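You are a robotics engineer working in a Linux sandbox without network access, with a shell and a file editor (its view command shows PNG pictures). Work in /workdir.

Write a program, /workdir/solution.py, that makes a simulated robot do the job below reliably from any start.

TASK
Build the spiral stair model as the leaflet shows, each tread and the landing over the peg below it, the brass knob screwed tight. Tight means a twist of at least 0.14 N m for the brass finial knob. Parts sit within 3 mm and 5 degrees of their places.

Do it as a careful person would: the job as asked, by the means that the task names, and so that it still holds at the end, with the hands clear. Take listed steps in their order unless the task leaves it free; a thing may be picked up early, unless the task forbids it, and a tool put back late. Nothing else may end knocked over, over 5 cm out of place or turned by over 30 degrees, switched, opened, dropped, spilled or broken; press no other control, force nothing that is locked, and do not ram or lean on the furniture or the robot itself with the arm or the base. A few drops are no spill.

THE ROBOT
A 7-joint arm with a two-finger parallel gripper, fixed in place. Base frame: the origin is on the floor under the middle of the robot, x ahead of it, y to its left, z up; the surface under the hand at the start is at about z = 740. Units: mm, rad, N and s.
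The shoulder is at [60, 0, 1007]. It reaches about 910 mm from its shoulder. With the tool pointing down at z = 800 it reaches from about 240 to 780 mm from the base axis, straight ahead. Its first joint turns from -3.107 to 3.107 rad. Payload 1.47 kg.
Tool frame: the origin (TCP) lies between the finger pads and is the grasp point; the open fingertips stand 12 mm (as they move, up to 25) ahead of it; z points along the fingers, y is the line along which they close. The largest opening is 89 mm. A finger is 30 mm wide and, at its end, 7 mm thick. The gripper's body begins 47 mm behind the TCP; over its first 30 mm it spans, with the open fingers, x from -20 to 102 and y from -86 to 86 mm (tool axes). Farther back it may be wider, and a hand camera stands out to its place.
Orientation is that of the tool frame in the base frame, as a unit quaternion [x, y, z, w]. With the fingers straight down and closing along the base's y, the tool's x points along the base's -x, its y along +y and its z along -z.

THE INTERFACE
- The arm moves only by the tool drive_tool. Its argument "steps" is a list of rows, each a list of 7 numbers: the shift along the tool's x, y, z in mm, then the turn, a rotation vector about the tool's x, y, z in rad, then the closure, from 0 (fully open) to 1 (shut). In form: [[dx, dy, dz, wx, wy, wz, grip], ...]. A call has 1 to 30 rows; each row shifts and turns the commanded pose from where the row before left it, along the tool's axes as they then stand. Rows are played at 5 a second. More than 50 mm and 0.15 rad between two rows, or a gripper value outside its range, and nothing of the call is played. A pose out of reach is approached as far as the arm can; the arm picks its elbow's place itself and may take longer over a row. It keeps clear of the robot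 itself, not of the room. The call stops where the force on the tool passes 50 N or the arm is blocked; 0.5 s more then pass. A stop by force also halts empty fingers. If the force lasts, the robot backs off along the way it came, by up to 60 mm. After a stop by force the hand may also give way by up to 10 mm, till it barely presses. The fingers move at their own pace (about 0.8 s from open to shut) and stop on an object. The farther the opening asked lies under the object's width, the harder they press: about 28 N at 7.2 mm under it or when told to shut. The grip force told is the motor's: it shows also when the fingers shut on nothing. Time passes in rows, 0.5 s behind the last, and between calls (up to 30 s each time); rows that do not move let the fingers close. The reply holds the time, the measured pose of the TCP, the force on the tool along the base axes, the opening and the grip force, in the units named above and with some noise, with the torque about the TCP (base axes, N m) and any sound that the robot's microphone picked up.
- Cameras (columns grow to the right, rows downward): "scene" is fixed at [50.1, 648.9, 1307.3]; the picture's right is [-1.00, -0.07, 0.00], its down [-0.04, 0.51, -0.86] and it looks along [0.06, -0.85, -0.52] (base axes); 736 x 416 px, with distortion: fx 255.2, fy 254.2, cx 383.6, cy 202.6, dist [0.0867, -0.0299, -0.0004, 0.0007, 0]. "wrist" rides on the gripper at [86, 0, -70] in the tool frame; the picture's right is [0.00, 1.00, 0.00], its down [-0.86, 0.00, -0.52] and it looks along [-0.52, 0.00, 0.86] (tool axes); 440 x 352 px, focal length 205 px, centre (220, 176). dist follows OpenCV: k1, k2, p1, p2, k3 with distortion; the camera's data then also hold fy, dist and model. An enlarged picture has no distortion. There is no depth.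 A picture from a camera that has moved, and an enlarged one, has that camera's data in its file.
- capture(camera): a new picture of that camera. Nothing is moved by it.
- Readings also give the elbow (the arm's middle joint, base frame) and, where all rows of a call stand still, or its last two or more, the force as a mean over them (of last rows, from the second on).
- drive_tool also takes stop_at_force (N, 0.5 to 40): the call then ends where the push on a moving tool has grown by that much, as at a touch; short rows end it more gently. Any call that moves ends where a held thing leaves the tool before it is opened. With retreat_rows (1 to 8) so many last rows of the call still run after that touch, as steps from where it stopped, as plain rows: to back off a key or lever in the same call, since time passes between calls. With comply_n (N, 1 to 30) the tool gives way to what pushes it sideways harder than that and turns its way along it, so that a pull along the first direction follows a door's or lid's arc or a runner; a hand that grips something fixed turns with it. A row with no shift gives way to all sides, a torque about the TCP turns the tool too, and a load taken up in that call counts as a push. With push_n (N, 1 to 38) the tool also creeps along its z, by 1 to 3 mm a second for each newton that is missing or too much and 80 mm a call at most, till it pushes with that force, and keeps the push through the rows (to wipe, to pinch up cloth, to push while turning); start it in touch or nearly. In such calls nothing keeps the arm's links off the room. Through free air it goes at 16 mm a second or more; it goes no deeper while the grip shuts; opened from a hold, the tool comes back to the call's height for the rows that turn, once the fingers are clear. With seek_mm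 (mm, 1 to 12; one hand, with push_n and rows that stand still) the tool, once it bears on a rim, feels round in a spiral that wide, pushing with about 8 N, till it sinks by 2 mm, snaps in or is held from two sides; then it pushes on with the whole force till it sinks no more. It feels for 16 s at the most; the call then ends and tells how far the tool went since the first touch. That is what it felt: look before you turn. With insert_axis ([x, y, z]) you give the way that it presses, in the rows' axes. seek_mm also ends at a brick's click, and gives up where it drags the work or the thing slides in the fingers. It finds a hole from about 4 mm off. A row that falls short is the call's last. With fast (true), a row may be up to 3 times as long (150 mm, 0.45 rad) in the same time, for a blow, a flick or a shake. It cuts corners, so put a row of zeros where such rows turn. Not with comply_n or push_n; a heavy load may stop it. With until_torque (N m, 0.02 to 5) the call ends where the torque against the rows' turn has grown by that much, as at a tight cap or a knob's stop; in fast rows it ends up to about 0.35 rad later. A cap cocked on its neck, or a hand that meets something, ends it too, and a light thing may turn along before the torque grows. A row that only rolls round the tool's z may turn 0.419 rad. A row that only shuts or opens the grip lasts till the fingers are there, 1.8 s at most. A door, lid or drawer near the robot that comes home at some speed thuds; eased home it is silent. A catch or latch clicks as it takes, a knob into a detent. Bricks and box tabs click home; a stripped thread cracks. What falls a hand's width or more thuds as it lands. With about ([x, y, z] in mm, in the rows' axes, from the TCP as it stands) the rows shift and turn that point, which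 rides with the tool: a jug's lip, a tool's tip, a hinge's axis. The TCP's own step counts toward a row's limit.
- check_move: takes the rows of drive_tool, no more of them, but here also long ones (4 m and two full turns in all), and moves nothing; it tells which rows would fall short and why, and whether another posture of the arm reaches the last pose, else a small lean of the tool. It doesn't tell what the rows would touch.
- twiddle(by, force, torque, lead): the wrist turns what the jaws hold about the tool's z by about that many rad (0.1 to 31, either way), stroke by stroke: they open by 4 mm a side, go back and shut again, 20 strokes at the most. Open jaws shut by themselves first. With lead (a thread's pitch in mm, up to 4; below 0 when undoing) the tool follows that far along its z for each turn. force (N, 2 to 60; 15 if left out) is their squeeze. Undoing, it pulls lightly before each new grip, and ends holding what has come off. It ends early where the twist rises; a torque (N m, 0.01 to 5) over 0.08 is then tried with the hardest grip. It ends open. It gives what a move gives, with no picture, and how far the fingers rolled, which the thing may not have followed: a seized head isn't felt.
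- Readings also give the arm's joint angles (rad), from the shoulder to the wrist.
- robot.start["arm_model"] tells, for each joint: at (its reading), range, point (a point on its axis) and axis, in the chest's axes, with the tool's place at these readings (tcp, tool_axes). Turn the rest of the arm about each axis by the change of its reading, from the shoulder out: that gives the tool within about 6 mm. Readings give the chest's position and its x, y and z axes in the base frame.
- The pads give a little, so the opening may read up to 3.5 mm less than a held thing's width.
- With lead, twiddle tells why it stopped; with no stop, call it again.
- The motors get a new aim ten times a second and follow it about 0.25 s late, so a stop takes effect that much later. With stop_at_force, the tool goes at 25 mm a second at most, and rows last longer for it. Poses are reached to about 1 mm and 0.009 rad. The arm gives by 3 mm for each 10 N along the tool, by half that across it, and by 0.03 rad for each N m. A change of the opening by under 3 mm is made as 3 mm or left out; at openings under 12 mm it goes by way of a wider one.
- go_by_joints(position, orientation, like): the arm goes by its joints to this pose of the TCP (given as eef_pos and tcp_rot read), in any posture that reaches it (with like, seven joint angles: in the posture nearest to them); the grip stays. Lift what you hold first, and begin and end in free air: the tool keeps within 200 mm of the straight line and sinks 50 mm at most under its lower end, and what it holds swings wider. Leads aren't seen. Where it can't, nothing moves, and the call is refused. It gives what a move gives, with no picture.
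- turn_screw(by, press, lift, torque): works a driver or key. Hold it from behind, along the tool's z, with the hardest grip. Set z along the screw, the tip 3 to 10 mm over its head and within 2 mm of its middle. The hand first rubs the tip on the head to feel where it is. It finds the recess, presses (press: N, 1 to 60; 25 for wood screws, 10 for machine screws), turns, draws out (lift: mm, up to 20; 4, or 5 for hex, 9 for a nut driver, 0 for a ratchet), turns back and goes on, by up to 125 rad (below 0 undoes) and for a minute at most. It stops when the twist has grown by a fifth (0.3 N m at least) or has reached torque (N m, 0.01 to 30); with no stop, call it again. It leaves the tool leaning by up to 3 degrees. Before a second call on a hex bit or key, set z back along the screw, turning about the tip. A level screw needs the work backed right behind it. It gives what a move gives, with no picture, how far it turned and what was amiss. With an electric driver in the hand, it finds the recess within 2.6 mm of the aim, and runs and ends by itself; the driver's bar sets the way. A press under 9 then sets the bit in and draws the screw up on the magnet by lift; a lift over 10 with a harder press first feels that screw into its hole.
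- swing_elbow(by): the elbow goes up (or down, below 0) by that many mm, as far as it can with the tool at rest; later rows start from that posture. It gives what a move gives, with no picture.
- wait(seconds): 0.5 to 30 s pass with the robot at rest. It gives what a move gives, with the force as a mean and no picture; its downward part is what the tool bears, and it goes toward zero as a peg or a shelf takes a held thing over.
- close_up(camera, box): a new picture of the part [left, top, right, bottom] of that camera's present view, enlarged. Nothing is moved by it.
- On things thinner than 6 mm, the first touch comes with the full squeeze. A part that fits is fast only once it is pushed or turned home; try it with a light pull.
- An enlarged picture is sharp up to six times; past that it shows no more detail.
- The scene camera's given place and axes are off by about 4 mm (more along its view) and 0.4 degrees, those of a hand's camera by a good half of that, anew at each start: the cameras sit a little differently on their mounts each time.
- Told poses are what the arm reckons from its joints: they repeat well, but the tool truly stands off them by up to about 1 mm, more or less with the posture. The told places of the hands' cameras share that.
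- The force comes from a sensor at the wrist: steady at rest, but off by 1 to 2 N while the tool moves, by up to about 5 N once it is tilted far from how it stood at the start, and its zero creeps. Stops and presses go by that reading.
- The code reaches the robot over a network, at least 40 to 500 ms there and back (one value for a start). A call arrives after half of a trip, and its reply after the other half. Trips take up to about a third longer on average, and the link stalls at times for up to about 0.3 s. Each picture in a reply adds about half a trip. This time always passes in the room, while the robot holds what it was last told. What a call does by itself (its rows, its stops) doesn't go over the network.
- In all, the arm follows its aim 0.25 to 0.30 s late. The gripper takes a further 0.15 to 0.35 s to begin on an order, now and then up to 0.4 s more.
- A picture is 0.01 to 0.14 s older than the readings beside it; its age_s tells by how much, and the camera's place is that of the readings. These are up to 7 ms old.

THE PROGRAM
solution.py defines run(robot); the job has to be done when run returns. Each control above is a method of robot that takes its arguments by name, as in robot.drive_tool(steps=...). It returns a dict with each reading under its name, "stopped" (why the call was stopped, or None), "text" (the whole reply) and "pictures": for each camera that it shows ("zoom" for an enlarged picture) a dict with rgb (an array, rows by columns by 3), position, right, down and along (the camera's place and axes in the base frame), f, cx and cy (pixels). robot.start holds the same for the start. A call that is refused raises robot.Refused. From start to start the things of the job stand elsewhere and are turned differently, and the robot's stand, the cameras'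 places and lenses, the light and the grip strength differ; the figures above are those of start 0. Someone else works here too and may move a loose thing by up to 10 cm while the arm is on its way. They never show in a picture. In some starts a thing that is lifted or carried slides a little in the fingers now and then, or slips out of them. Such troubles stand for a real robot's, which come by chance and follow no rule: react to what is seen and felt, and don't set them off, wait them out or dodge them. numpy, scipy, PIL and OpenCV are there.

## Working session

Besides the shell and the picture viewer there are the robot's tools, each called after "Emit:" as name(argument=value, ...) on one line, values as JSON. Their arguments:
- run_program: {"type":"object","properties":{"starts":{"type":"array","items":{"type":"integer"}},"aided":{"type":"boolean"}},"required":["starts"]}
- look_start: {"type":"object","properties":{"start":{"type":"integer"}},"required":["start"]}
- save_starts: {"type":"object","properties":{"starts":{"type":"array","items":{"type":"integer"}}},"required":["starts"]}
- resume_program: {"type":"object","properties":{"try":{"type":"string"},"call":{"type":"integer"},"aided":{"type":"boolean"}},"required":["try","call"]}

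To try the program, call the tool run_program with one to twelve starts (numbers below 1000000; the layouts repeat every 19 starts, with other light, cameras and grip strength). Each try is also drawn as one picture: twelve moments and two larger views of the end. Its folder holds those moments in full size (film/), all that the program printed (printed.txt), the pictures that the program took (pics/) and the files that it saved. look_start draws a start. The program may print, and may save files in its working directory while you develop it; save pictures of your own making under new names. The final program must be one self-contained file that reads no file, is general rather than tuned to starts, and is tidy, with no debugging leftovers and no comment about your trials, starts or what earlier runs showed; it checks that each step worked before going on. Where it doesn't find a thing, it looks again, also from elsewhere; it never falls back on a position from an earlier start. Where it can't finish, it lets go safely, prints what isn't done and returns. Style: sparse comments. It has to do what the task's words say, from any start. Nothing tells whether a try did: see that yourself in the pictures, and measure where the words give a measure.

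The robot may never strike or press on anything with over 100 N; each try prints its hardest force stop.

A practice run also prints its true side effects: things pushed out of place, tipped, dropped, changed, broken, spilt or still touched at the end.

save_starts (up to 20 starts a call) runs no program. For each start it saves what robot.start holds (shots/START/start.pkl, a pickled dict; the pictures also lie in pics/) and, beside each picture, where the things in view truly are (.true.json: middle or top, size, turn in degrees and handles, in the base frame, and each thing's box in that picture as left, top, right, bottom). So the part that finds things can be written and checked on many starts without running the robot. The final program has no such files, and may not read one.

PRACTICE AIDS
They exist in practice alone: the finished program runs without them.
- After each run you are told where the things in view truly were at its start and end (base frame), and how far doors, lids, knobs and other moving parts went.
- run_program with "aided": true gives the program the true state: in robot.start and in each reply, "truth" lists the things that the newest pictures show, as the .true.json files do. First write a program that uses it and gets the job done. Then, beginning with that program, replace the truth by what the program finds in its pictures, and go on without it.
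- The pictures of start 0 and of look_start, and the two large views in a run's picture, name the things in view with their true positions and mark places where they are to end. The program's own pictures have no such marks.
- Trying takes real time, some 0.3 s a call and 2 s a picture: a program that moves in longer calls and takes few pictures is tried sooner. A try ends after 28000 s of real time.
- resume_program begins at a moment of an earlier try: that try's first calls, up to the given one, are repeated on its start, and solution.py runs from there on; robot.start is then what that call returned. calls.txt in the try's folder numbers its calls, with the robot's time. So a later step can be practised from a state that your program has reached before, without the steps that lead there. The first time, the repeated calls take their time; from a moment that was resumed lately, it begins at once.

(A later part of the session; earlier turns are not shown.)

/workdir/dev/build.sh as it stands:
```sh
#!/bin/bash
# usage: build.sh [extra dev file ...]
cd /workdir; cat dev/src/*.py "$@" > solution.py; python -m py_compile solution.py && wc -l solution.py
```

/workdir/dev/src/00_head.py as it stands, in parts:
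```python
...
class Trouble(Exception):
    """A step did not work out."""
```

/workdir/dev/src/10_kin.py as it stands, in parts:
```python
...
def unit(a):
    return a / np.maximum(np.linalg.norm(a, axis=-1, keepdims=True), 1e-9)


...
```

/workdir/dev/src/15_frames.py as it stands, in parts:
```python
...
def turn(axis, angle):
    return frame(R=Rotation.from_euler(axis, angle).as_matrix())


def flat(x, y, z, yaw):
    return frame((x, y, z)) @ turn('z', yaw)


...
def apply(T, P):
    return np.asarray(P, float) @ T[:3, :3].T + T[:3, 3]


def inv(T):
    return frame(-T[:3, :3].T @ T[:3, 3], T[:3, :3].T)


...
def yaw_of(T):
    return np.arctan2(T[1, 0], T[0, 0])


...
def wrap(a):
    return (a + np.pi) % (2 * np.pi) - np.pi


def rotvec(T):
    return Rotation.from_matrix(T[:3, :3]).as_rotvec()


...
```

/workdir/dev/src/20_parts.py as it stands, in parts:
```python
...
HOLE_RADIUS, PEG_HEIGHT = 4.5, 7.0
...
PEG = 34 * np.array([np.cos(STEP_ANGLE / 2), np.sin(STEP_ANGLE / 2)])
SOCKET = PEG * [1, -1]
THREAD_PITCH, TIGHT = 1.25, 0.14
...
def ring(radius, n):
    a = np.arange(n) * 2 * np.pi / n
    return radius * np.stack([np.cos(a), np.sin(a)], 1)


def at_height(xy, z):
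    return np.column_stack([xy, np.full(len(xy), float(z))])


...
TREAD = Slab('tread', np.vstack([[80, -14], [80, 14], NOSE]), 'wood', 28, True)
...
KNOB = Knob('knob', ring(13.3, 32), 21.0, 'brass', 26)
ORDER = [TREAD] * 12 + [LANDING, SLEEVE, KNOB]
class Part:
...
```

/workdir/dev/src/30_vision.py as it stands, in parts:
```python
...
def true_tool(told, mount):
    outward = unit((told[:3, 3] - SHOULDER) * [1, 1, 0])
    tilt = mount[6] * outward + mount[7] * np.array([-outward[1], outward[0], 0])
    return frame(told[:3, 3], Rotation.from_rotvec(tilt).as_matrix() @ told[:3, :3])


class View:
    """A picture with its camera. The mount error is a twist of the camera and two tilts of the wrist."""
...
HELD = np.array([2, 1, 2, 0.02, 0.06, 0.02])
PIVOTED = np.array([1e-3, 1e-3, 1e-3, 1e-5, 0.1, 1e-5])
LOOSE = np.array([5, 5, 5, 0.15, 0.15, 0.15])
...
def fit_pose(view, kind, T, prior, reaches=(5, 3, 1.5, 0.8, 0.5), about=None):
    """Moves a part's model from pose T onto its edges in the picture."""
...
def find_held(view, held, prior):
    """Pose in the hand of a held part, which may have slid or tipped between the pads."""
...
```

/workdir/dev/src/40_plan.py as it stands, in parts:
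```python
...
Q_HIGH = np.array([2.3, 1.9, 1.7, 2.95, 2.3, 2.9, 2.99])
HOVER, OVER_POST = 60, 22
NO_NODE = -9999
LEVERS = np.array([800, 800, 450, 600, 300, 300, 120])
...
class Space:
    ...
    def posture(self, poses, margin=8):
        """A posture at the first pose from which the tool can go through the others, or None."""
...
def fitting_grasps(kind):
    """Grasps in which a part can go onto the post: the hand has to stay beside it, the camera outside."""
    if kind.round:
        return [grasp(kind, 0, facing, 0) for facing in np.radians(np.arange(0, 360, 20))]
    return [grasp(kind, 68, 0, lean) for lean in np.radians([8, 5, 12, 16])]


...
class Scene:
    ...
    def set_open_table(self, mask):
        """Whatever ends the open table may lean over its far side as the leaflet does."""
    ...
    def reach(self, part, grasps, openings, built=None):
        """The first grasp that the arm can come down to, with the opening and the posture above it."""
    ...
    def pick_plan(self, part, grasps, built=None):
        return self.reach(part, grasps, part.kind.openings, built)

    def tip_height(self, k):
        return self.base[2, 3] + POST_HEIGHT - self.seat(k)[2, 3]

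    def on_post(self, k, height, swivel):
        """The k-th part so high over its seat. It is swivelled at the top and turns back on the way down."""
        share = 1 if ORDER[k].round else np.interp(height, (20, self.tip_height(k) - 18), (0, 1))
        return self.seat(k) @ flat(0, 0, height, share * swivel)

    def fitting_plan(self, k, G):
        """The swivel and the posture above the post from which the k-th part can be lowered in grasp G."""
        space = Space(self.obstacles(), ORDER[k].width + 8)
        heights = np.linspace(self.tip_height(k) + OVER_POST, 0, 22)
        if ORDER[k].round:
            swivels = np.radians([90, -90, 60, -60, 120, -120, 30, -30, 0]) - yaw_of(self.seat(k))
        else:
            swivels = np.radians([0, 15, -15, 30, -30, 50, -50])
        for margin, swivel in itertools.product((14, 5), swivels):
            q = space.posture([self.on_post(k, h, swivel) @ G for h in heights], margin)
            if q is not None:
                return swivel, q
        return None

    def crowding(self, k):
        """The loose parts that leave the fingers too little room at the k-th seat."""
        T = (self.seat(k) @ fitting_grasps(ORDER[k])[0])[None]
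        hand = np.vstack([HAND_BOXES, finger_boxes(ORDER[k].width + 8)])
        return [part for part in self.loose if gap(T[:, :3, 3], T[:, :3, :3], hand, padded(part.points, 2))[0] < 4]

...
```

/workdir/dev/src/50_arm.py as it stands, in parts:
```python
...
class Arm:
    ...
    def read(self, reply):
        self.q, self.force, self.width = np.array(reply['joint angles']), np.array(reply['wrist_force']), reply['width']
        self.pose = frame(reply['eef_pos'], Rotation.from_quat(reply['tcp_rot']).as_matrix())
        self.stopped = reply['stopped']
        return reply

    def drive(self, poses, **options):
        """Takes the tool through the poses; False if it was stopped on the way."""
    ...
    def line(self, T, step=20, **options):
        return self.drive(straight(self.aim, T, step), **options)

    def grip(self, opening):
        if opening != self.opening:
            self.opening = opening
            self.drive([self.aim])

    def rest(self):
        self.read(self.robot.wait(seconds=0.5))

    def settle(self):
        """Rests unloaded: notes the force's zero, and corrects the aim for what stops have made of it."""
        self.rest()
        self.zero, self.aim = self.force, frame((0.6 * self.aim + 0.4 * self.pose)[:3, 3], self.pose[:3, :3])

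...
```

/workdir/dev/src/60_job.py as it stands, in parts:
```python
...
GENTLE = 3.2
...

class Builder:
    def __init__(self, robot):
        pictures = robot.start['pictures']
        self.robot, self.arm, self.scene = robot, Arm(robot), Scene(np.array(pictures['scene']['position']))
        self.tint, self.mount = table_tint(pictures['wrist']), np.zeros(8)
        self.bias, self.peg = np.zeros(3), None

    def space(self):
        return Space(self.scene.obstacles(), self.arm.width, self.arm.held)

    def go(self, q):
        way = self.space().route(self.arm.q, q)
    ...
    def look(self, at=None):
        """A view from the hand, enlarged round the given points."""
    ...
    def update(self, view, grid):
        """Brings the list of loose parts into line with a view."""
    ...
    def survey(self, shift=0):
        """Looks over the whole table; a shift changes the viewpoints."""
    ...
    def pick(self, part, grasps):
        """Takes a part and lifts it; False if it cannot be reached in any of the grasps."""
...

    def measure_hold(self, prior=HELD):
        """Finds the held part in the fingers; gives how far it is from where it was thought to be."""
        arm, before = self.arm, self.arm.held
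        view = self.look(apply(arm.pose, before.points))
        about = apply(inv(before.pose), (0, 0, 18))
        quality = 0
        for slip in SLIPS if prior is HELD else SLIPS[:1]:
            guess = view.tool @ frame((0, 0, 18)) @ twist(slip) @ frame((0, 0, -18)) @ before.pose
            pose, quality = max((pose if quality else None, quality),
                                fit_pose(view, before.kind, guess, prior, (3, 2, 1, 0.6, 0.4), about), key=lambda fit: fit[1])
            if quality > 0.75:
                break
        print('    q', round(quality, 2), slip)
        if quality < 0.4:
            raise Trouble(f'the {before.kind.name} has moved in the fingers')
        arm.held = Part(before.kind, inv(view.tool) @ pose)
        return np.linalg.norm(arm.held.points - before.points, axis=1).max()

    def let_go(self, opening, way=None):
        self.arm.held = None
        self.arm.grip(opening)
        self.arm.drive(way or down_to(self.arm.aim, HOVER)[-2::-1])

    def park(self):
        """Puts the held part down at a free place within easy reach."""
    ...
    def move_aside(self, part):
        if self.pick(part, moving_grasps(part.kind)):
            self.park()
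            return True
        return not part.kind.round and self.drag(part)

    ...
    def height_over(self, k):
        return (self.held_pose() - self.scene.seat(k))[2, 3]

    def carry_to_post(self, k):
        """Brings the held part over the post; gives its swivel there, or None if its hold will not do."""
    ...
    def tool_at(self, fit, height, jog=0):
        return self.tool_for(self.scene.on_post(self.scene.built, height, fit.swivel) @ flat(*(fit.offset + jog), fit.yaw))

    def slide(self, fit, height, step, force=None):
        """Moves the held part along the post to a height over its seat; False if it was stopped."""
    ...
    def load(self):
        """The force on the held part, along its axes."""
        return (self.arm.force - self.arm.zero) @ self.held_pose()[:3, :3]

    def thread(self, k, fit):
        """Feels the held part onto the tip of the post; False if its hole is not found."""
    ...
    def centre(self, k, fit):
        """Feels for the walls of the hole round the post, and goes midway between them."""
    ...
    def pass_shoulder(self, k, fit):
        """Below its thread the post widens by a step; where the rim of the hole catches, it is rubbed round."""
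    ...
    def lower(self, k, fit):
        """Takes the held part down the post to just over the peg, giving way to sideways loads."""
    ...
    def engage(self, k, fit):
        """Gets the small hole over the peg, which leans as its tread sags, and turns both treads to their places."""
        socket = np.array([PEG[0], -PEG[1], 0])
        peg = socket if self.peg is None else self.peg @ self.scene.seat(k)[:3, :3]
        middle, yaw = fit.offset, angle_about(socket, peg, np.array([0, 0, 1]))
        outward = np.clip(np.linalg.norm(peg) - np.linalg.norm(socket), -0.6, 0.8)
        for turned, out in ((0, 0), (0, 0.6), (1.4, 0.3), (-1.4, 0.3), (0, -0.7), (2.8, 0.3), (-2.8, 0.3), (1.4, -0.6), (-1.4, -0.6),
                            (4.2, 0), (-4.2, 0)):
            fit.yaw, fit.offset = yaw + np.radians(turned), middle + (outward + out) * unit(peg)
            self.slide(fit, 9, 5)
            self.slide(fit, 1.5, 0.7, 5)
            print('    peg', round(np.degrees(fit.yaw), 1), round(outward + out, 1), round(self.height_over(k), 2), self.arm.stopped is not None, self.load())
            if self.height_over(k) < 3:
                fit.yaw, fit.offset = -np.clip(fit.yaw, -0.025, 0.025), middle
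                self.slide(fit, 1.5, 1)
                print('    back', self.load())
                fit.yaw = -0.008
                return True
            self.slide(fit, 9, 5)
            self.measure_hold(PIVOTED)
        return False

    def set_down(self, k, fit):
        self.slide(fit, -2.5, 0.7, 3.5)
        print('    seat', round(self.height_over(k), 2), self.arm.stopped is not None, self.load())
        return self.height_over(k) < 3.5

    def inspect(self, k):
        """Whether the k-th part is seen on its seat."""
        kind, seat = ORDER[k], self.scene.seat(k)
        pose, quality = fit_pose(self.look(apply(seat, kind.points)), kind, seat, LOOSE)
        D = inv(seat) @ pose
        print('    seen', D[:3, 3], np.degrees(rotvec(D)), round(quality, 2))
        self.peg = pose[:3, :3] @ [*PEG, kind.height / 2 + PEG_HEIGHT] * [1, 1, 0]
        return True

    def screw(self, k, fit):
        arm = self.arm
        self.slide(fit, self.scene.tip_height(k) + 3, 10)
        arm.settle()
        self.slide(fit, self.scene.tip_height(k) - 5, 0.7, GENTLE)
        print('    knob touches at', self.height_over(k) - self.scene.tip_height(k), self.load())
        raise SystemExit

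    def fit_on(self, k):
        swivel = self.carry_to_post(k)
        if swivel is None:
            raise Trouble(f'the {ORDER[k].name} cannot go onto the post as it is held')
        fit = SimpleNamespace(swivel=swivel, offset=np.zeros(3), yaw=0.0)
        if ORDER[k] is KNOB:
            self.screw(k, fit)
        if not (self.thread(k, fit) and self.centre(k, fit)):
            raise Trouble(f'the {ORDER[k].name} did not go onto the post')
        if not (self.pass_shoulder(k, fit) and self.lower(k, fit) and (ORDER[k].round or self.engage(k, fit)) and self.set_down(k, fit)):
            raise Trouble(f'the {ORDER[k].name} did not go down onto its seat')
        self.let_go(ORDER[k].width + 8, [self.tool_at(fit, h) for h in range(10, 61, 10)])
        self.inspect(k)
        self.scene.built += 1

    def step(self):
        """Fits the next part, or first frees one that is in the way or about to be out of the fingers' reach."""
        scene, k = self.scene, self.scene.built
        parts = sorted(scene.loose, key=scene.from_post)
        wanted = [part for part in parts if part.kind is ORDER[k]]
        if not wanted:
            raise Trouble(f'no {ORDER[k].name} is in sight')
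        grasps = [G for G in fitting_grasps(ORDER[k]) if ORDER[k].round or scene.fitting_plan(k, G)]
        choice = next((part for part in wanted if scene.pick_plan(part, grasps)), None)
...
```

```bash
cd /workdir; python - <<'EOF'
p='dev/src/60_job.py'
s=open(p).read()

a=s.index("    def measure_hold"); b=s.index("    def let_go")
s=s[:a]+'''    def measure_hold(self, prior=HELD):
        """Finds the held part in the fingers; gives how far it is from where it was thought to be."""
        arm, before = self.arm, self.arm.held
        pose, quality = find_held(self.look(apply(arm.pose, before.points)), before, prior)
        if quality < 0.4:
            raise Trouble(f'the {before.kind.name} has moved in the fingers')
        arm.held = Part(before.kind, pose)
        return np.linalg.norm(arm.held.points - before.points, axis=1).max()

'''+s[b:]

a=s.index("    def inspect")
s=s[:a]+'''    def inspect(self, k):
        """Whether the k-th part is seen on its seat."""
        kind, seat = ORDER[k], self.scene.seat(k)
        pose, quality = fit_pose(self.look(apply(seat, kind.points)), kind, seat, LOOSE)
        error = inv(seat) @ pose
        print('    seen', error[:3, 3], np.degrees(rotvec(error)), round(quality, 2))
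        self.peg = pose[:3, :3] @ [*PEG, kind.height / 2 + PEG_HEIGHT] * [1, 1, 0]
        return True

    def seat_held(self, k, fit):
        """Takes the held part from anywhere on the post to its seat."""
        kind = ORDER[k]
        if not (self.lower(k, fit) and (kind.round or self.engage(k, fit)) and self.set_down(k, fit)):
            raise Trouble(f'the {kind.name} did not go down onto its seat')
        self.let_go(kind.width + 8, [self.tool_at(fit, h) for h in range(10, 61, 10)])

    def start_thread(self, k, fit):
        """Sets the knob on the tip of the post and turns it till it holds against a light pull."""
        top = self.scene.tip_height(k)
        for probe in KNOB_PROBES:
            self.slide(fit, top + 4, 10)
            fit.offset, fit.yaw = probe, 0
            self.slide(fit, top + 4, 10)
            self.arm.settle()
            if self.slide(fit, top - 6, 0.7, GENTLE):
                continue
            touch, poses = self.height_over(k), []
            for fit.yaw in np.linspace(0, -FIRST_TURN, 22):
                poses.append(self.tool_at(fit, touch - 0.8 + fit.yaw * THREAD_PITCH / (2 * np.pi)))
            self.arm.drive(poses, stop_at_force=20)
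            print('    knob', probe, round(touch - top, 2), round(self.height_over(k) - top, 2), self.load(), self.arm.stopped)
            self.slide(fit, self.height_over(k) + 2.5, 0.5, 7)
            print('    pull', round(self.height_over(k) - top, 2), self.load())
            if self.load()[2] < -2:
                self.slide(fit, self.height_over(k) + 0.3 * self.load()[2], 1)
                return True
        return False

    def tighten(self, k):
        """Screws the knob down, stroke by stroke, with the tool on the axis of the post."""
        arm = self.arm
        arm.held = None
        arm.grip(KNOB.width + 14)
        axis = flat(*self.scene.base[:2, 3], arm.pose[2, 3], yaw_of(arm.pose)) @ turn('x', np.pi)
        arm.line(true_tool(axis, -self.mount))
        for _ in range(5):
            arm.read(self.robot.twiddle(by=20, lead=THREAD_PITCH, torque=1.5 * TIGHT))
            arm.aim, arm.opening = arm.pose, arm.width
            if arm.stopped:
                break
        tight = arm.stopped is not None and 'torque' in arm.stopped
        self.let_go(KNOB.width + 14)
        if not tight:
            raise Trouble('the knob did not come tight')

    def fit_on(self, k):
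        kind, swivel = ORDER[k], self.carry_to_post(k)
        if swivel is None:
            raise Trouble(f'the {kind.name} cannot go onto the post as it is held')
        fit = self.fit = SimpleNamespace(swivel=swivel, offset=np.zeros(3), yaw=0.0)
        if not (self.start_thread(k, fit) if kind is KNOB else self.thread(k, fit) and self.centre(k, fit) and self.pass_shoulder(k, fit)):
            raise Trouble(f'the {kind.name} did not go onto the post')
        if kind is KNOB:
            self.tighten(k)
        else:
            self.seat_held(k, fit)
        self.fit = None
        self.inspect(k)
        self.scene.built += 1

    def withdraw(self):
        """Takes the held part back up off the post, giving way to sideways loads."""
        k, fit = self.scene.built, self.fit
        for _ in range(12):
            if self.slide(fit, self.scene.tip_height(k) + OVER_POST, 4, 6):
                self.fit = None
                return
            self.arm.rest()
            fit.offset = fit.offset + 0.5 * unit(self.load() * [1, 1, 0])
            if not ORDER[k].round:
                self.measure_hold(PIVOTED)
        raise Trouble(f'the {ORDER[k].name} is stuck on the post')

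    def fit_next(self, setbacks):
        """Fits the next part, or first frees one that is in the way or about to be out of the fingers' reach."""
        scene, k = self.scene, self.scene.built
        parts = sorted(scene.loose, key=scene.from_post)
        wanted = [part for part in parts if part.kind is ORDER[k]]
        wanted = wanted[setbacks // 2 % len(wanted):] + wanted[:setbacks // 2 % len(wanted)]
        grasps = [G for G in fitting_grasps(ORDER[k]) if ORDER[k].round or scene.fitting_plan(k, G)]
        choice = next((part for part in wanted if scene.pick_plan(part, grasps)), None)
        awkward = [part for part in parts if part is not choice and not scene.pick_plan(part, fitting_grasps(part.kind), k + 1)]
        awkward += [part for part in scene.crowding(k) if part is not choice and part not in awkward]
        awkward += [part for part in wanted if grasps and choice is None and part not in awkward]
        in_the_way = [other for part in awkward for other in parts
                      if other not in awkward and np.linalg.norm(other.middle - part.middle) < 115]
        if any(self.move_aside(part) for part in awkward + in_the_way):
            return
        if choice is None:
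            raise Trouble(f'no {ORDER[k].name} can be reached')
        if self.pick(choice, grasps):
            self.fit_on(k)

    def step(self, setbacks):
        scene = self.scene
        if self.arm.held:
            if self.fit:
                self.withdraw()
            self.park()
        self.fit = None
        if scene.base is None or not any(part.kind is ORDER[scene.built] for part in scene.loose):
            self.survey(setbacks)
        if not any(part.kind is ORDER[scene.built] for part in scene.loose):
            raise Trouble(f'no {ORDER[scene.built].name} is in sight')
        self.fit_next(setbacks)

    def build(self):
        """Goes on till the model is complete, or too many steps in a row have brought it no further."""
        scene, setbacks, steps = self.scene, 0, 0
        while scene.built < len(ORDER) and setbacks < 8 and steps < 25:
            built = scene.built
            try:
                self.step(setbacks)
            except (Trouble, self.robot.Refused) as trouble:
                print(f'Setback: {trouble}.')
                setbacks += 1
            setbacks, steps = (0, 0) if scene.built > built else (setbacks, steps + 1)


def run(robot):
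    builder = Builder(robot)
    builder.build()
    missing = [kind.name for kind in ORDER[builder.scene.built:]]
    print(f'Not done: {", ".join(missing)} not fitted.' if missing else 'The stair is built and its knob is tight.')
'''
s=s.replace("self.bias, self.peg = np.zeros(3), None","self.bias, self.peg, self.fit = np.zeros(3), None, None")
s=s.replace("""        socket = np.array([PEG[0], -PEG[1], 0])
""","""        socket = np.append(SOCKET, 0)
""")
s=s.replace("\n\n\nclass Builder:","\nKNOB_PROBES = at_height(np.vstack([[0, 0], ring(1.5, 6), ring(3, 12)]), 0)\n\n\nclass Builder:")
open(p,'w').write(s)

p='dev/src/40_plan.py'
s=open(p).read()
s=s.replace("HOVER, OVER_POST = 60, 22","HOVER, OVER_POST = 60, 22\nFIRST_TURN = 2.4")
s=s.replace("""        for margin, swivel in itertools.product((14, 5), swivels):
            q = space.posture([self.on_post(k, h, swivel) @ G for h in heights], margin)
""","""        turns = np.linspace(0, -FIRST_TURN, 9)[1:] if ORDER[k] is KNOB else []
        for margin, swivel in itertools.product((14, 5), swivels):
            poses = [self.on_post(k, h, swivel) for h in heights] + [self.on_post(k, 0, swivel + yaw) for yaw in turns]
            q = space.posture([T @ G for T in poses], margin)
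""")
s=s.replace("[90, -90, 60, -60, 120, -120, 30, -30, 0]","[90, -90, 60, -60, 120, -120, 30, -30, 0, 150, -150]")
open(p,'w').write(s)
EOF
cat > dev/log.py <<'EOF'


import pickle, functools, copy, glob, os
np.set_printoptions(precision=2, suppress=True, linewidth=170)
def _fmt(v):
    if isinstance(v, Part): return f'{v.kind.name}{v.middle[:2].round()}/{np.degrees(yaw_of(v.pose)):.0f}'
    if isinstance(v, tuple): return '(' + ','.join(map(_fmt, v)) + ')'
    if isinstance(v, list): return f'[{len(v)}]'
    if isinstance(v, SimpleNamespace): return ''
    if isinstance(v, np.ndarray) and v.shape == (4, 4): return f'T{v[:3,3].round(1)}'
    if isinstance(v, (float, np.floating)): return f'{v:.2f}'
    return str(v)[:60]
_depth = [0]; _now = [0, 0]; _out = dict(log=[], states=[], truth=[], seen=[]); _notes = []
def _trace(cls, name):
    f = getattr(cls, name)
    @functools.wraps(f)
    def g(self, *a, **k):
        print('  ' * _depth[0] + f'> {name} {" ".join(map(_fmt, a))} @{_now[1]} {_now[0]:.0f}s')
        _depth[0] += 1
        try:
            r = f(self, *a, **k)
        except Exception as e:
            print('  ' * _depth[0] + f'! {name}: {e!r}'); raise
        finally:
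            _depth[0] -= 1
        if r is not None and r is not True: print('  ' * _depth[0] + f'< {name} {_fmt(r)}')
        return r
    setattr(cls, name, g)
def _spy(robot):
    for name in ('capture', 'close_up', 'drive_tool', 'go_by_joints', 'wait', 'twiddle', 'check_move', 'swing_elbow'):
        def w(f, name):
            def g(**k):
                r = f(**k); _now[1] += 1; _now[0] = r.get('time_s', _now[0])
                if (r.get('stopped') and 'as much as was asked' not in r['stopped']) or name == 'twiddle':
                    print('  ' * _depth[0] + f'# {name} @{_now[1]}: {(r["stopped"] or "")[:90]} F={r.get("wrist_force")} w={r.get("width")} z={r["eef_pos"][2]}', r.get('fingers rolled', ''))
                for key in r:
                    if 'sound' in key or 'hear' in key: print('  ' * _depth[0] + f'# SOUND @{_now[1]} {r[key]}')
                return r
            return g
        setattr(robot, name, w(getattr(robot, name), name))
_last = [None]
_vi = View.__init__
def _vinit(self, pic, mount, tint):
    _last[0] = {k: v for k, v in pic.items() if k != 'truth'}; _vi(self, pic, mount, tint)
View.__init__ = _vinit
_mh = Builder.measure_hold
def _measure_hold(self, *args):
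    a = self.arm.held
    try:
        return _mh(self, *args)
    finally:
        b = self.arm.held; D = inv(a.pose) @ b.pose
        _out['log'].append(dict(k=self.scene.built, kind=a.kind.name, before=a.pose, after=b.pose, pic=_last[0], width=self.arm.width))
        if np.linalg.norm(D[:3, 3]) > 1.5: print('  ' * _depth[0] + f'hold change {D[:3,3]} rot {np.degrees(rotvec(D))} w={self.arm.width}')
Builder.measure_hold = _measure_hold
_in = Builder.inspect
def _inspect(self, k):
    r = _in(self, k); _out['seen'].append(dict(k=k, pic=_last[0], width=self.arm.width)); return r
Builder.inspect = _inspect
def _truth(b):
    if 'truth' not in b.robot.start or b.scene.base is None: return None
    t = b.robot.capture(camera='scene')['truth']
    t = t['things'] if isinstance(t, dict) else t
    _out['truth'].append((b.scene.built, t)); return t
def _errors(b, t):
    rows = []
    for k, kind in enumerate(ORDER):
        c = apply(b.scene.seat(k), kind.middle + [0, 0, 3.5 * (kind is TREAD)])
        near = [x for x in t if kind.name in x['name'] and abs(x['centre'][2] - c[2]) < 7 and np.linalg.norm(x['centre'][:2] - c[:2]) < 70]
        if near:
            x = near[0]; rows.append((k, np.linalg.norm(x['centre'] - c), 0 if kind.round else np.degrees(wrap(np.radians(x['yaw']) - yaw_of(b.scene.seat(k))))))
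    return rows
_st = Builder.step
def _step(self, *a):
    _truth(self)
    arm = {k: v for k, v in vars(self.arm).items() if k in ('aim', 'zero', 'opening')}
    pk = lambda p: p and (p.kind.name, p.pose)
    _out['states'].append(copy.deepcopy(dict(call=_now[1], time=_now[0], arm=arm, held=pk(self.arm.held), loose=[pk(p) for p in self.scene.loose], pic=self.robot.start['pictures']['wrist']['f'],
        scene={k: v for k, v in vars(self.scene).items() if k in ('base', 'built')}, own={k: v for k, v in vars(self).items() if k not in ('robot', 'arm', 'scene')})))
    print(f'step @{_now[1]} built {self.scene.built} loose {len(self.scene.loose)}')
    try:
        return _st(self, *a)
    except Exception as e:
        _notes.append(f'k{self.scene.built}@{_now[1]} {e}'[:70]); raise
Builder.step = _step
for _n in ('survey', 'calibrate', 'pick', 'park', 'drag', 'fit_on', 'withdraw', 'tighten', 'finish', 'regrip', 'search', 'upright', 'topple'):
    if hasattr(Builder, _n): _trace(Builder, _n)
_bi = Builder.__init__; _b = [None]
def _init(self, robot):
    path = globals().get('RESUME')
    if path:
        d = pickle.load(open(f'/workdir/runs/{path}/out.pkl', 'rb'))
        robot.start['pictures'] = d['start']
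    _bi(self, robot); _b[0] = self; _out['start'] = {k: {a: b for a, b in v.items() if a != 'truth'} for k, v in robot.start['pictures'].items()}
    if path:
        s = min(d['states'], key=lambda s: abs(s['time'] - robot.start['time_s'])); _now[:] = s['time'], s['call']
        up = lambda p: p and Part({k.name: k for k in ORDER}[p[0]], p[1])
        vars(self).update(s['own']); vars(self.scene).update(s['scene']); vars(self.arm).update(s['arm'])
        self.scene.loose, self.arm.held = [up(p) for p in s['loose']], up(s['held'])
        self.scene.set_open_table(d['margin'] > 0)
        print('resumed at', s['call'], s['time'], robot.start['time_s'])
Builder.__init__ = _init
_run = run
def run(robot):
    _spy(robot)
    import builtins
    out = open('trace.txt', 'w', buffering=1); shown = builtins.print
    globals()['print'] = lambda *a, **k: shown(*a, file=out)
    try:
        _run(robot)
    finally:
        b = _b[0]; t = _truth(b)
        _out.update(base=b.scene.base, mount=b.mount, tint=b.tint, margin=b.scene.margin)
        pickle.dump(_out, open('out.pkl', 'wb'))
        shown('built', b.scene.built, '; '.join(_notes)[:600])
        if t:
            rows = _errors(b, t)
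            shown(len(rows), 'yaw', ' '.join(f'{r[2]:.1f}' for r in rows[:13]), 'maxpos', round(max([0] + [r[1] for r in rows]), 1))
EOF
bash dev/build.sh dev/log.py; cat dev/mockall.sh; sed -n 1,200p dev/mock.py
```

```text
1635 solution.py
cd /workdir; export OMP_NUM_THREADS=1 OPENBLAS_NUM_THREADS=1; (python dev/mock.py 0 1 2 3 4 5 6 7 8 > /tmp/a.txt 2>&1 &  python dev/mock.py 9 10 11 12 13 14 15 16 17 18 > /tmp/b.txt 2>&1; wait); cat /tmp/a.txt /tmp/b.txt | cut -c1-200
exec(open('/workdir/dev/lib.py').read())
import sys
class Fake:
    def __init__(s,q): s.q=np.array(q); s.T=tool_pose(s.q); s.w=89; s.n=0; s.worst=(99,''); s.b=None; s.start=s.reply()
    def reply(s,stop=None):
        s.n+=1; T=tool_pose(s.q)
        return {'joint angles':s.q,'wrist_force':[0,0,0],'width':s.w,'eef_pos':T[:3,3],'tcp_rot':Rotation.from_matrix(T[:3,:3]).as_quat(),'stopped':stop}
    def drive_tool(s,steps,**k):
        P=[]
        if k.get('stop_at_force')==3 and not s.b.arm.held: steps=steps[:4]
        for r in steps:
            assert np.linalg.norm(r[:3])<=50 and np.linalg.norm(r[3:6])<=0.15
            s.T=s.T@twist(np.array(r[:6])); P.append(s.T)
        path=follow(s.q,P,0.09)
        if path is None:
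            print('   !! follow failed',s.b.scene.built,s.q); Q=inverse(s.T[:3,3],s.T[:3,:3],np.arange(-3.05,3.05,0.02)); Q=Q[~np.isnan(Q).any(1)]; path=Q[np.argmin(dot(Q-s.q,Q-s.q))][None]
        s.q=path[-1]
        g=s.b.space().arm_gap(path).min()
        if g<s.worst[0]: s.worst=(round(float(g),1),s.b.scene.built,len(s.b.log))
        s.w=89*(1-steps[-1][6])
        if s.w==0 and s.grabbing: s.w=s.grabbing
        return s.reply('x' if k.get('stop_at_force')==3 and not s.b.arm.held else None)
    def wait(s,**k): return s.reply()
    def go_by_joints(s,position,like,orientation): s.q=np.array(like); s.T=tool_pose(s.q); return s.reply()
class Mock(Builder):
    def __init__(s,i,scene=None):
        s.robot=Fake([-0.991,-0.077,0.003,1.489,0.0,1.73,2.152]); s.robot.b=s; s.robot.grabbing=0
        s.arm=Arm(s.robot); s.scene=scene or saved_scene(i); s.mount=np.zeros(8); s.bias=np.zeros(3); s.peg=None; s.log=[]
    def look_round(s,p): pass
    def go(s,q):
        try: Builder.go(s,q)
        except Trouble:
            sp=s.space(); E=np.array([s.arm.q,q]); print('   route',E,forward(E)[2][0],sp.gaps(E),s.arm.held and s.arm.held.kind.name); raise
    def measure_hold(s,*a): return 0
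    def grab(s,part,G): s.robot.grabbing=part.kind.width; Builder.grab(s,part,G)
    def let_go(s,*a): s.robot.grabbing=0; Builder.let_go(s,*a)
    def park(s): s.log.append('P'); Builder.park(s)
    def drag(s,p):
        r=Builder.drag(s,p); s.log.append('D' if r else 'd'); return r
    def fit_on(s,k):
        sw=s.carry_to_post(k)
        if sw is None: raise Trouble('swivel')
        fit=SimpleNamespace(swivel=sw,offset=np.zeros(3),yaw=0.)
        s.slide(fit,0,6); s.let_go(ORDER[k].width+8,[s.tool_at(fit, h) for h in range(10, 61, 10)]); s.scene.built+=1; s.log.append(str(k))
def trial(i,scene=None):
    t=time.process_time(); m=Mock(i,scene)
    try:
        for n in range(60):
            if m.scene.built==15: break
            m.step()
    except Trouble as e: m.log.append(repr(e)); pickle.dump((m.scene.__dict__['base'],[(p.kind.name,p.pose) for p in m.scene.loose],m.scene.built,m.arm.q),open(f'/tmp/fail{i}.pkl','wb'))
    print(i,' '.join(m.log),'worst',m.robot.worst,f'{time.process_time()-t:.0f}s',flush=True)
if __name__=='__main__':
    for i in map(int,sys.argv[1:]): trial(i)
```

Emit:
run_program(starts=[19,21,22,24,28,36], aided=true)

```text
start 19: the program ran to its end; ended at 1131 s after 683 calls; force stops 0; side effects: none; picture: runs/027_start19/film.png
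truly, at the start (base frame, mm): stair tread middle [539.0, 191.0, 751.0], turned 22.0 degrees; stair tread middle [518.0, -79.0, 751.0], turned 118.0 degrees; stair tread middle [711.0, 226.0, 751.0], turned -124.0 degrees; stair tread middle [454.0, -202.0, 751.0], turned 92.0 degrees; stair tread middle [449.0, 443.0, 751.0], turned -29.0 degrees; stair tread middle [471.0, 39.0, 751.0], turned 125.0 degrees; stair tread middle [470.0, 317.0, 751.0], turned 56.0 degrees; stair tread middle [738.0, -82.0, 751.0], turned 2.0 degrees; stair tread middle [580.0, 413.0, 751.0], turned -14.0 degrees; stair tread middle [715.0, -315.0, 751.0], turned -70.0 degrees; stair tread middle [580.0, 318.0, 751.0], turned 151.0 degrees; stair tread middle [627.0, -180.0, 751.0], turned 31.0 degrees; stair landing middle [547.0, -407.0, 747.0], turned 24.0 degrees; newel sleeve middle [740.0, 63.0, 754.0], turned -36.0 degrees; brass finial knob middle [687.0, 88.0, 750.0], turned 20.0 degrees
truly, at the end (base frame, mm): stair tread middle [582.0, 73.0, 824.0], turned 134.0 degrees; stair tread middle [622.0, 79.0, 780.0], turned 60.0 degrees; stair tread middle [574.0, 61.0, 839.0], turned 158.0 degrees; stair tread middle [572.0, 48.0, 854.0], turned -177.0 degrees; stair tread middle [610.0, 17.0, 914.0], turned -82.0 degrees; stair tread middle [632.0, 70.0, 765.0], turned 35.0 degrees; stair tread middle [576.0, 34.0, 869.0], turned -152.0 degrees; stair tread middle [597.0, 18.0, 899.0], turned -105.0 degrees; stair tread middle [584.0, 24.0, 884.0], turned -128.0 degrees; stair tread middle [623.0, 22.0, 929.0], turned -58.0 degrees; stair tread middle [594.0, 81.0, 810.0], turned 109.0 degrees; stair tread middle [608.0, 83.0, 795.0], turned 85.0 degrees; stair landing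 middle [640.0, 42.0, 941.0], turned -34.0 degrees; newel sleeve middle [605.0, 50.0, 963.0], turned 14.0 degrees; brass finial knob middle [605.0, 50.0, 988.0], turned 115.0 degrees
built 15 k1@126 the tread slipped out of the fingers; k2@170 the tread slipped out of the fingers; k8@410 the tread is no longer where it was; k8@413 the tread is no longer where it was
15 yaw -0.7 0.3 1.3 1.3 2.3 2.3 3.3 4.3 4.3 3.3 2.3 2.3 2.3 maxpos 2.7

start 21: the program ran to its end; ended at 1218 s after 587 calls; force stops 0; side effects: none; picture: runs/027_start21/film.png
truly, at the start (base frame, mm): stair tread middle [408.0, 82.0, 751.0], turned -11.0 degrees; stair tread middle [384.0, -38.0, 751.0], turned -89.0 degrees; stair tread middle [363.0, 402.0, 751.0], turned -147.0 degrees; stair tread middle [521.0, -184.0, 751.0], turned 47.0 degrees; stair tread middle [537.0, 325.0, 751.0], turned -75.0 degrees; stair tread middle [555.0, -48.0, 751.0], turned 119.0 degrees; stair tread middle [722.0, 126.0, 751.0], turned -42.0 degrees; stair tread middle [616.0, -286.0, 751.0], turned -137.0 degrees; stair tread middle [688.0, 305.0, 751.0], turned -167.0 degrees; stair tread middle [467.0, 174.0, 751.0], turned 26.0 degrees; stair tread middle [584.0, 485.0, 751.0], turned -59.0 degrees; stair tread middle [741.0, -191.0, 751.0], turned 136.0 degrees; stair landing middle [742.0, -14.0, 747.0], turned 64.0 degrees; newel sleeve middle [789.0, 198.0, 754.0], turned -88.0 degrees; brass finial knob middle [348.0, 307.0, 750.0], turned 3.0 degrees
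truly, at the end (base frame, mm): stair tread middle [574.0, 162.0, 839.0], turned 158.0 degrees; stair tread middle [572.0, 148.0, 854.0], turned -178.0 degrees; stair tread middle [597.0, 118.0, 899.0], turned -105.0 degrees; stair tread middle [584.0, 124.0, 884.0], turned -129.0 degrees; stair tread middle [594.0, 181.0, 810.0], turned 109.0 degrees; stair tread middle [582.0, 173.0, 824.0], turned 133.0 degrees; stair tread middle [632.0, 169.0, 765.0], turned 35.0 degrees; stair tread middle [623.0, 122.0, 929.0], turned -58.0 degrees; stair tread middle [608.0, 182.0, 795.0], turned 84.0 degrees; stair tread middle [622.0, 178.0, 780.0], turned 59.0 degrees; stair tread middle [575.0, 135.0, 869.0], turned -153.0 degrees; stair tread middle [610.0, 117.0, 914.0], turned -82.0 degrees; stair landing middle [640.0, 141.0, 941.0], turned -35.0 degrees; newel sleeve middle [605.0, 150.0, 963.0], turned -30.0 degrees; brass finial knob middle [605.0, 150.0, 988.0], turned 106.0 degrees
built 15 
15 yaw -0.9 -0.9 0.1 1.1 1.1 2.1 2.1 3.1 3.1 3.1 2.1 2.1 1.1 maxpos 2.6

start 22: the program ran to its end; ended at 1235 s after 667 calls; force stops 0; side effects: none; picture: runs/027_start22/film.png
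truly, at the start (base frame, mm): stair tread middle [413.0, 273.0, 751.0], turned 8.0 degrees; stair tread middle [384.0, 63.0, 751.0], turned 73.0 degrees; stair tread middle [432.0, 389.0, 751.0], turned -107.0 degrees; stair tread middle [570.0, -62.0, 751.0], turned -120.0 degrees; stair tread middle [684.0, 336.0, 751.0], turned -134.0 degrees; stair tread middle [520.0, 194.0, 751.0], turned -115.0 degrees; stair tread middle [565.0, 568.0, 751.0], turned 47.0 degrees; stair tread middle [787.0, 54.0, 751.0], turned -112.0 degrees; stair tread middle [580.0, 441.0, 751.0], turned 115.0 degrees; stair tread middle [536.0, 80.0, 751.0], turned -62.0 degrees; stair tread middle [695.0, 225.0, 751.0], turned -67.0 degrees; stair tread middle [730.0, -265.0, 751.0], turned 174.0 degrees; stair landing middle [763.0, -64.0, 747.0], turned -118.0 degrees; newel sleeve middle [683.0, 453.0, 754.0], turned 54.0 degrees; brass finial knob middle [686.0, 98.0, 750.0], turned 80.0 degrees
truly, at the end (base frame, mm): stair tread middle [572.0, 147.0, 854.0], turned -176.0 degrees; stair tread middle [576.0, 134.0, 869.0], turned -152.0 degrees; stair tread middle [596.0, 118.0, 899.0], turned -105.0 degrees; stair tread middle [574.0, 161.0, 839.0], turned 159.0 degrees; stair tread middle [595.0, 181.0, 810.0], turned 109.0 degrees; stair tread middle [622.0, 178.0, 780.0], turned 60.0 degrees; stair tread middle [610.0, 117.0, 914.0], turned -81.0 degrees; stair tread middle [582.0, 173.0, 824.0], turned 135.0 degrees; stair tread middle [585.0, 123.0, 884.0], turned -127.0 degrees; stair tread middle [631.0, 169.0, 765.0], turned 36.0 degrees; stair tread middle [609.0, 183.0, 795.0], turned 84.0 degrees; stair tread middle [623.0, 122.0, 929.0], turned -58.0 degrees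; stair landing middle [640.0, 141.0, 941.0], turned -35.0 degrees; newel sleeve middle [605.0, 150.0, 963.0], turned 142.0 degrees; brass finial knob middle [605.0, 150.0, 988.0], turned 173.0 degrees
built 15 k8@408 the tread cannot go onto the post as it is held
15 yaw 0.0 0.0 0.0 1.0 3.0 3.0 4.0 4.0 5.0 3.0 3.0 2.0 1.0 maxpos 3.3

start 24: the program ran to its end; ended at 1109 s after 665 calls; force stops 0; side effects: none; picture: runs/027_start24/film.png
truly, at the start (base frame, mm): stair tread middle [621.0, 360.0, 751.0], turned -8.0 degrees; stair tread middle [553.0, -219.0, 751.0], turned -48.0 degrees; stair tread middle [384.0, 114.0, 751.0], turned 9.0 degrees; stair tread middle [413.0, -7.0, 751.0], turned 82.0 degrees; stair tread middle [758.0, 338.0, 751.0], turned 114.0 degrees; stair tread middle [517.0, -299.0, 751.0], turned 178.0 degrees; stair tread middle [504.0, 435.0, 751.0], turned -2.0 degrees; stair tread middle [740.0, -173.0, 751.0], turned 144.0 degrees; stair tread middle [401.0, 361.0, 751.0], turned -24.0 degrees; stair tread middle [728.0, 156.0, 751.0], turned -103.0 degrees; stair tread middle [636.0, 203.0, 751.0], turned -50.0 degrees; stair tread middle [740.0, -19.0, 751.0], turned 58.0 degrees; stair landing middle [578.0, -83.0, 747.0], turned -108.0 degrees; newel sleeve middle [740.0, 469.0, 754.0], turned 1.0 degrees; brass finial knob middle [474.0, 116.0, 750.0], turned 74.0 degrees
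truly, at the end (base frame, mm): stair tread middle [572.0, 97.0, 854.0], turned -176.0 degrees; stair tread middle [584.0, 74.0, 884.0], turned -128.0 degrees; stair tread middle [574.0, 111.0, 839.0], turned 159.0 degrees; stair tread middle [582.0, 123.0, 824.0], turned 134.0 degrees; stair tread middle [608.0, 133.0, 795.0], turned 84.0 degrees; stair tread middle [623.0, 72.0, 929.0], turned -57.0 degrees; stair tread middle [597.0, 68.0, 899.0], turned -105.0 degrees; stair tread middle [610.0, 67.0, 914.0], turned -81.0 degrees; stair tread middle [576.0, 84.0, 869.0], turned -152.0 degrees; stair tread middle [631.0, 119.0, 765.0], turned 36.0 degrees; stair tread middle [621.0, 128.0, 780.0], turned 60.0 degrees; stair tread middle [594.0, 131.0, 810.0], turned 110.0 degrees; stair landing middle [640.0, 92.0, 941.0], turned -34.0 degrees; newel sleeve middle [605.0, 100.0, 963.0], turned 69.0 degrees; brass finial knob middle [605.0, 100.0, 988.0], turned 122.0 degrees
built 15 k7@370 the fingers did not close on the tread; k7@374 the tread is no longer where it was; k10@495 it found no way there; nothing moved
15 yaw -0.1 -0.1 -0.1 1.9 1.9 2.9 3.9 3.9 3.9 2.9 2.9 2.9 1.9 maxpos 3.1

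start 28: the program ran to its end; ended at 1390 s after 687 calls; force stops 0; side effects: none; picture: runs/027_start28/film.png
truly, at the start (base frame, mm): stair tread middle [454.0, 34.0, 751.0], turned -148.0 degrees; stair tread middle [444.0, 183.0, 751.0], turned 111.0 degrees; stair tread middle [382.0, 336.0, 751.0], turned 61.0 degrees; stair tread middle [374.0, -49.0, 751.0], turned 86.0 degrees; stair tread middle [562.0, 240.0, 751.0], turned 84.0 degrees; stair tread middle [670.0, -93.0, 751.0], turned -178.0 degrees; stair tread middle [536.0, 354.0, 751.0], turned 48.0 degrees; stair tread middle [823.0, -96.0, 751.0], turned 142.0 degrees; stair tread middle [737.0, 283.0, 751.0], turned 154.0 degrees; stair tread middle [780.0, 57.0, 751.0], turned 90.0 degrees; stair tread middle [676.0, 181.0, 751.0], turned 104.0 degrees; stair tread middle [487.0, -157.0, 751.0], turned -84.0 degrees; stair landing middle [686.0, 25.0, 747.0], turned -141.0 degrees; newel sleeve middle [745.0, 138.0, 754.0], turned 90.0 degrees; brass finial knob middle [684.0, 401.0, 750.0], turned 60.0 degrees
truly, at the end (base frame, mm): stair tread middle [608.0, 133.0, 795.0], turned 85.0 degrees; stair tread middle [594.0, 131.0, 810.0], turned 110.0 degrees; stair tread middle [610.0, 67.0, 914.0], turned -81.0 degrees; stair tread middle [584.0, 74.0, 884.0], turned -129.0 degrees; stair tread middle [622.0, 129.0, 780.0], turned 59.0 degrees; stair tread middle [574.0, 111.0, 839.0], turned 159.0 degrees; stair tread middle [575.0, 85.0, 869.0], turned -153.0 degrees; stair tread middle [623.0, 72.0, 929.0], turned -58.0 degrees; stair tread middle [572.0, 97.0, 854.0], turned -177.0 degrees; stair tread middle [582.0, 123.0, 824.0], turned 134.0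 degrees; stair tread middle [632.0, 119.0, 765.0], turned 35.0 degrees; stair tread middle [597.0, 68.0, 899.0], turned -105.0 degrees; stair landing middle [640.0, 92.0, 941.0], turned -34.0 degrees; newel sleeve middle [605.0, 100.0, 963.0], turned 164.0 degrees; brass finial knob middle [605.0, 100.0, 988.0], turned 98.0 degrees
built 15 k10@479 it found no way there; nothing moved; k12@568 the fingers did not close on the landing; k12@572 the landing is no longer where it was
15 yaw -1.2 -1.2 0.8 1.8 1.8 2.8 2.8 2.8 2.8 2.8 2.8 1.8 1.8 maxpos 3.1

start 36: the program ran to its end; ended at 1377 s after 678 calls; force stops 0; side effects: none; picture: runs/027_start36/film.png
truly, at the start (base frame, mm): stair tread middle [819.0, 51.0, 751.0], turned -6.0 degrees; stair tread middle [689.0, 197.0, 751.0], turned -59.0 degrees; stair tread middle [464.0, 437.0, 751.0], turned -39.0 degrees; stair tread middle [636.0, -51.0, 751.0], turned 60.0 degrees; stair tread middle [599.0, 553.0, 751.0], turned 159.0 degrees; stair tread middle [773.0, -71.0, 751.0], turned 42.0 degrees; stair tread middle [502.0, 237.0, 751.0], turned -12.0 degrees; stair tread middle [480.0, -26.0, 751.0], turned 87.0 degrees; stair tread middle [492.0, 325.0, 751.0], turned -75.0 degrees; stair tread middle [460.0, -263.0, 751.0], turned 79.0 degrees; stair tread middle [663.0, 392.0, 751.0], turned -8.0 degrees; stair tread middle [656.0, -169.0, 751.0], turned 77.0 degrees; stair landing middle [421.0, 141.0, 747.0], turned 179.0 degrees; newel sleeve middle [718.0, 97.0, 754.0], turned 79.0 degrees; brass finial knob middle [809.0, 135.0, 750.0], turned 96.0 degrees
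truly, at the end (base frame, mm): stair tread middle [572.0, 147.0, 854.0], turned -177.0 degrees; stair tread middle [621.0, 178.0, 780.0], turned 60.0 degrees; stair tread middle [576.0, 134.0, 869.0], turned -152.0 degrees; stair tread middle [608.0, 182.0, 795.0], turned 85.0 degrees; stair tread middle [623.0, 122.0, 929.0], turned -59.0 degrees; stair tread middle [596.0, 118.0, 899.0], turned -106.0 degrees; stair tread middle [632.0, 169.0, 765.0], turned 35.0 degrees; stair tread middle [582.0, 173.0, 824.0], turned 135.0 degrees; stair tread middle [594.0, 181.0, 809.0], turned 110.0 degrees; stair tread middle [610.0, 117.0, 914.0], turned -82.0 degrees; stair tread middle [574.0, 161.0, 839.0], turned 160.0 degrees; stair tread middle [584.0, 124.0, 884.0], turned -129.0 degrees; stair landing middle [640.0, 141.0, 941.0], turned -35.0 degrees; newel sleeve middle [605.0, 150.0, 963.0], turned 131.0 degrees; brass finial knob middle [605.0, 150.0, 988.0], turned -160.0 degrees
built 15 k13@619 the sleeve is no longer where it was
15 yaw -1.0 -0.0 1.0 2.0 3.0 4.0 3.0 4.0 3.0 2.0 2.0 1.0 1.0 maxpos 3.0
```

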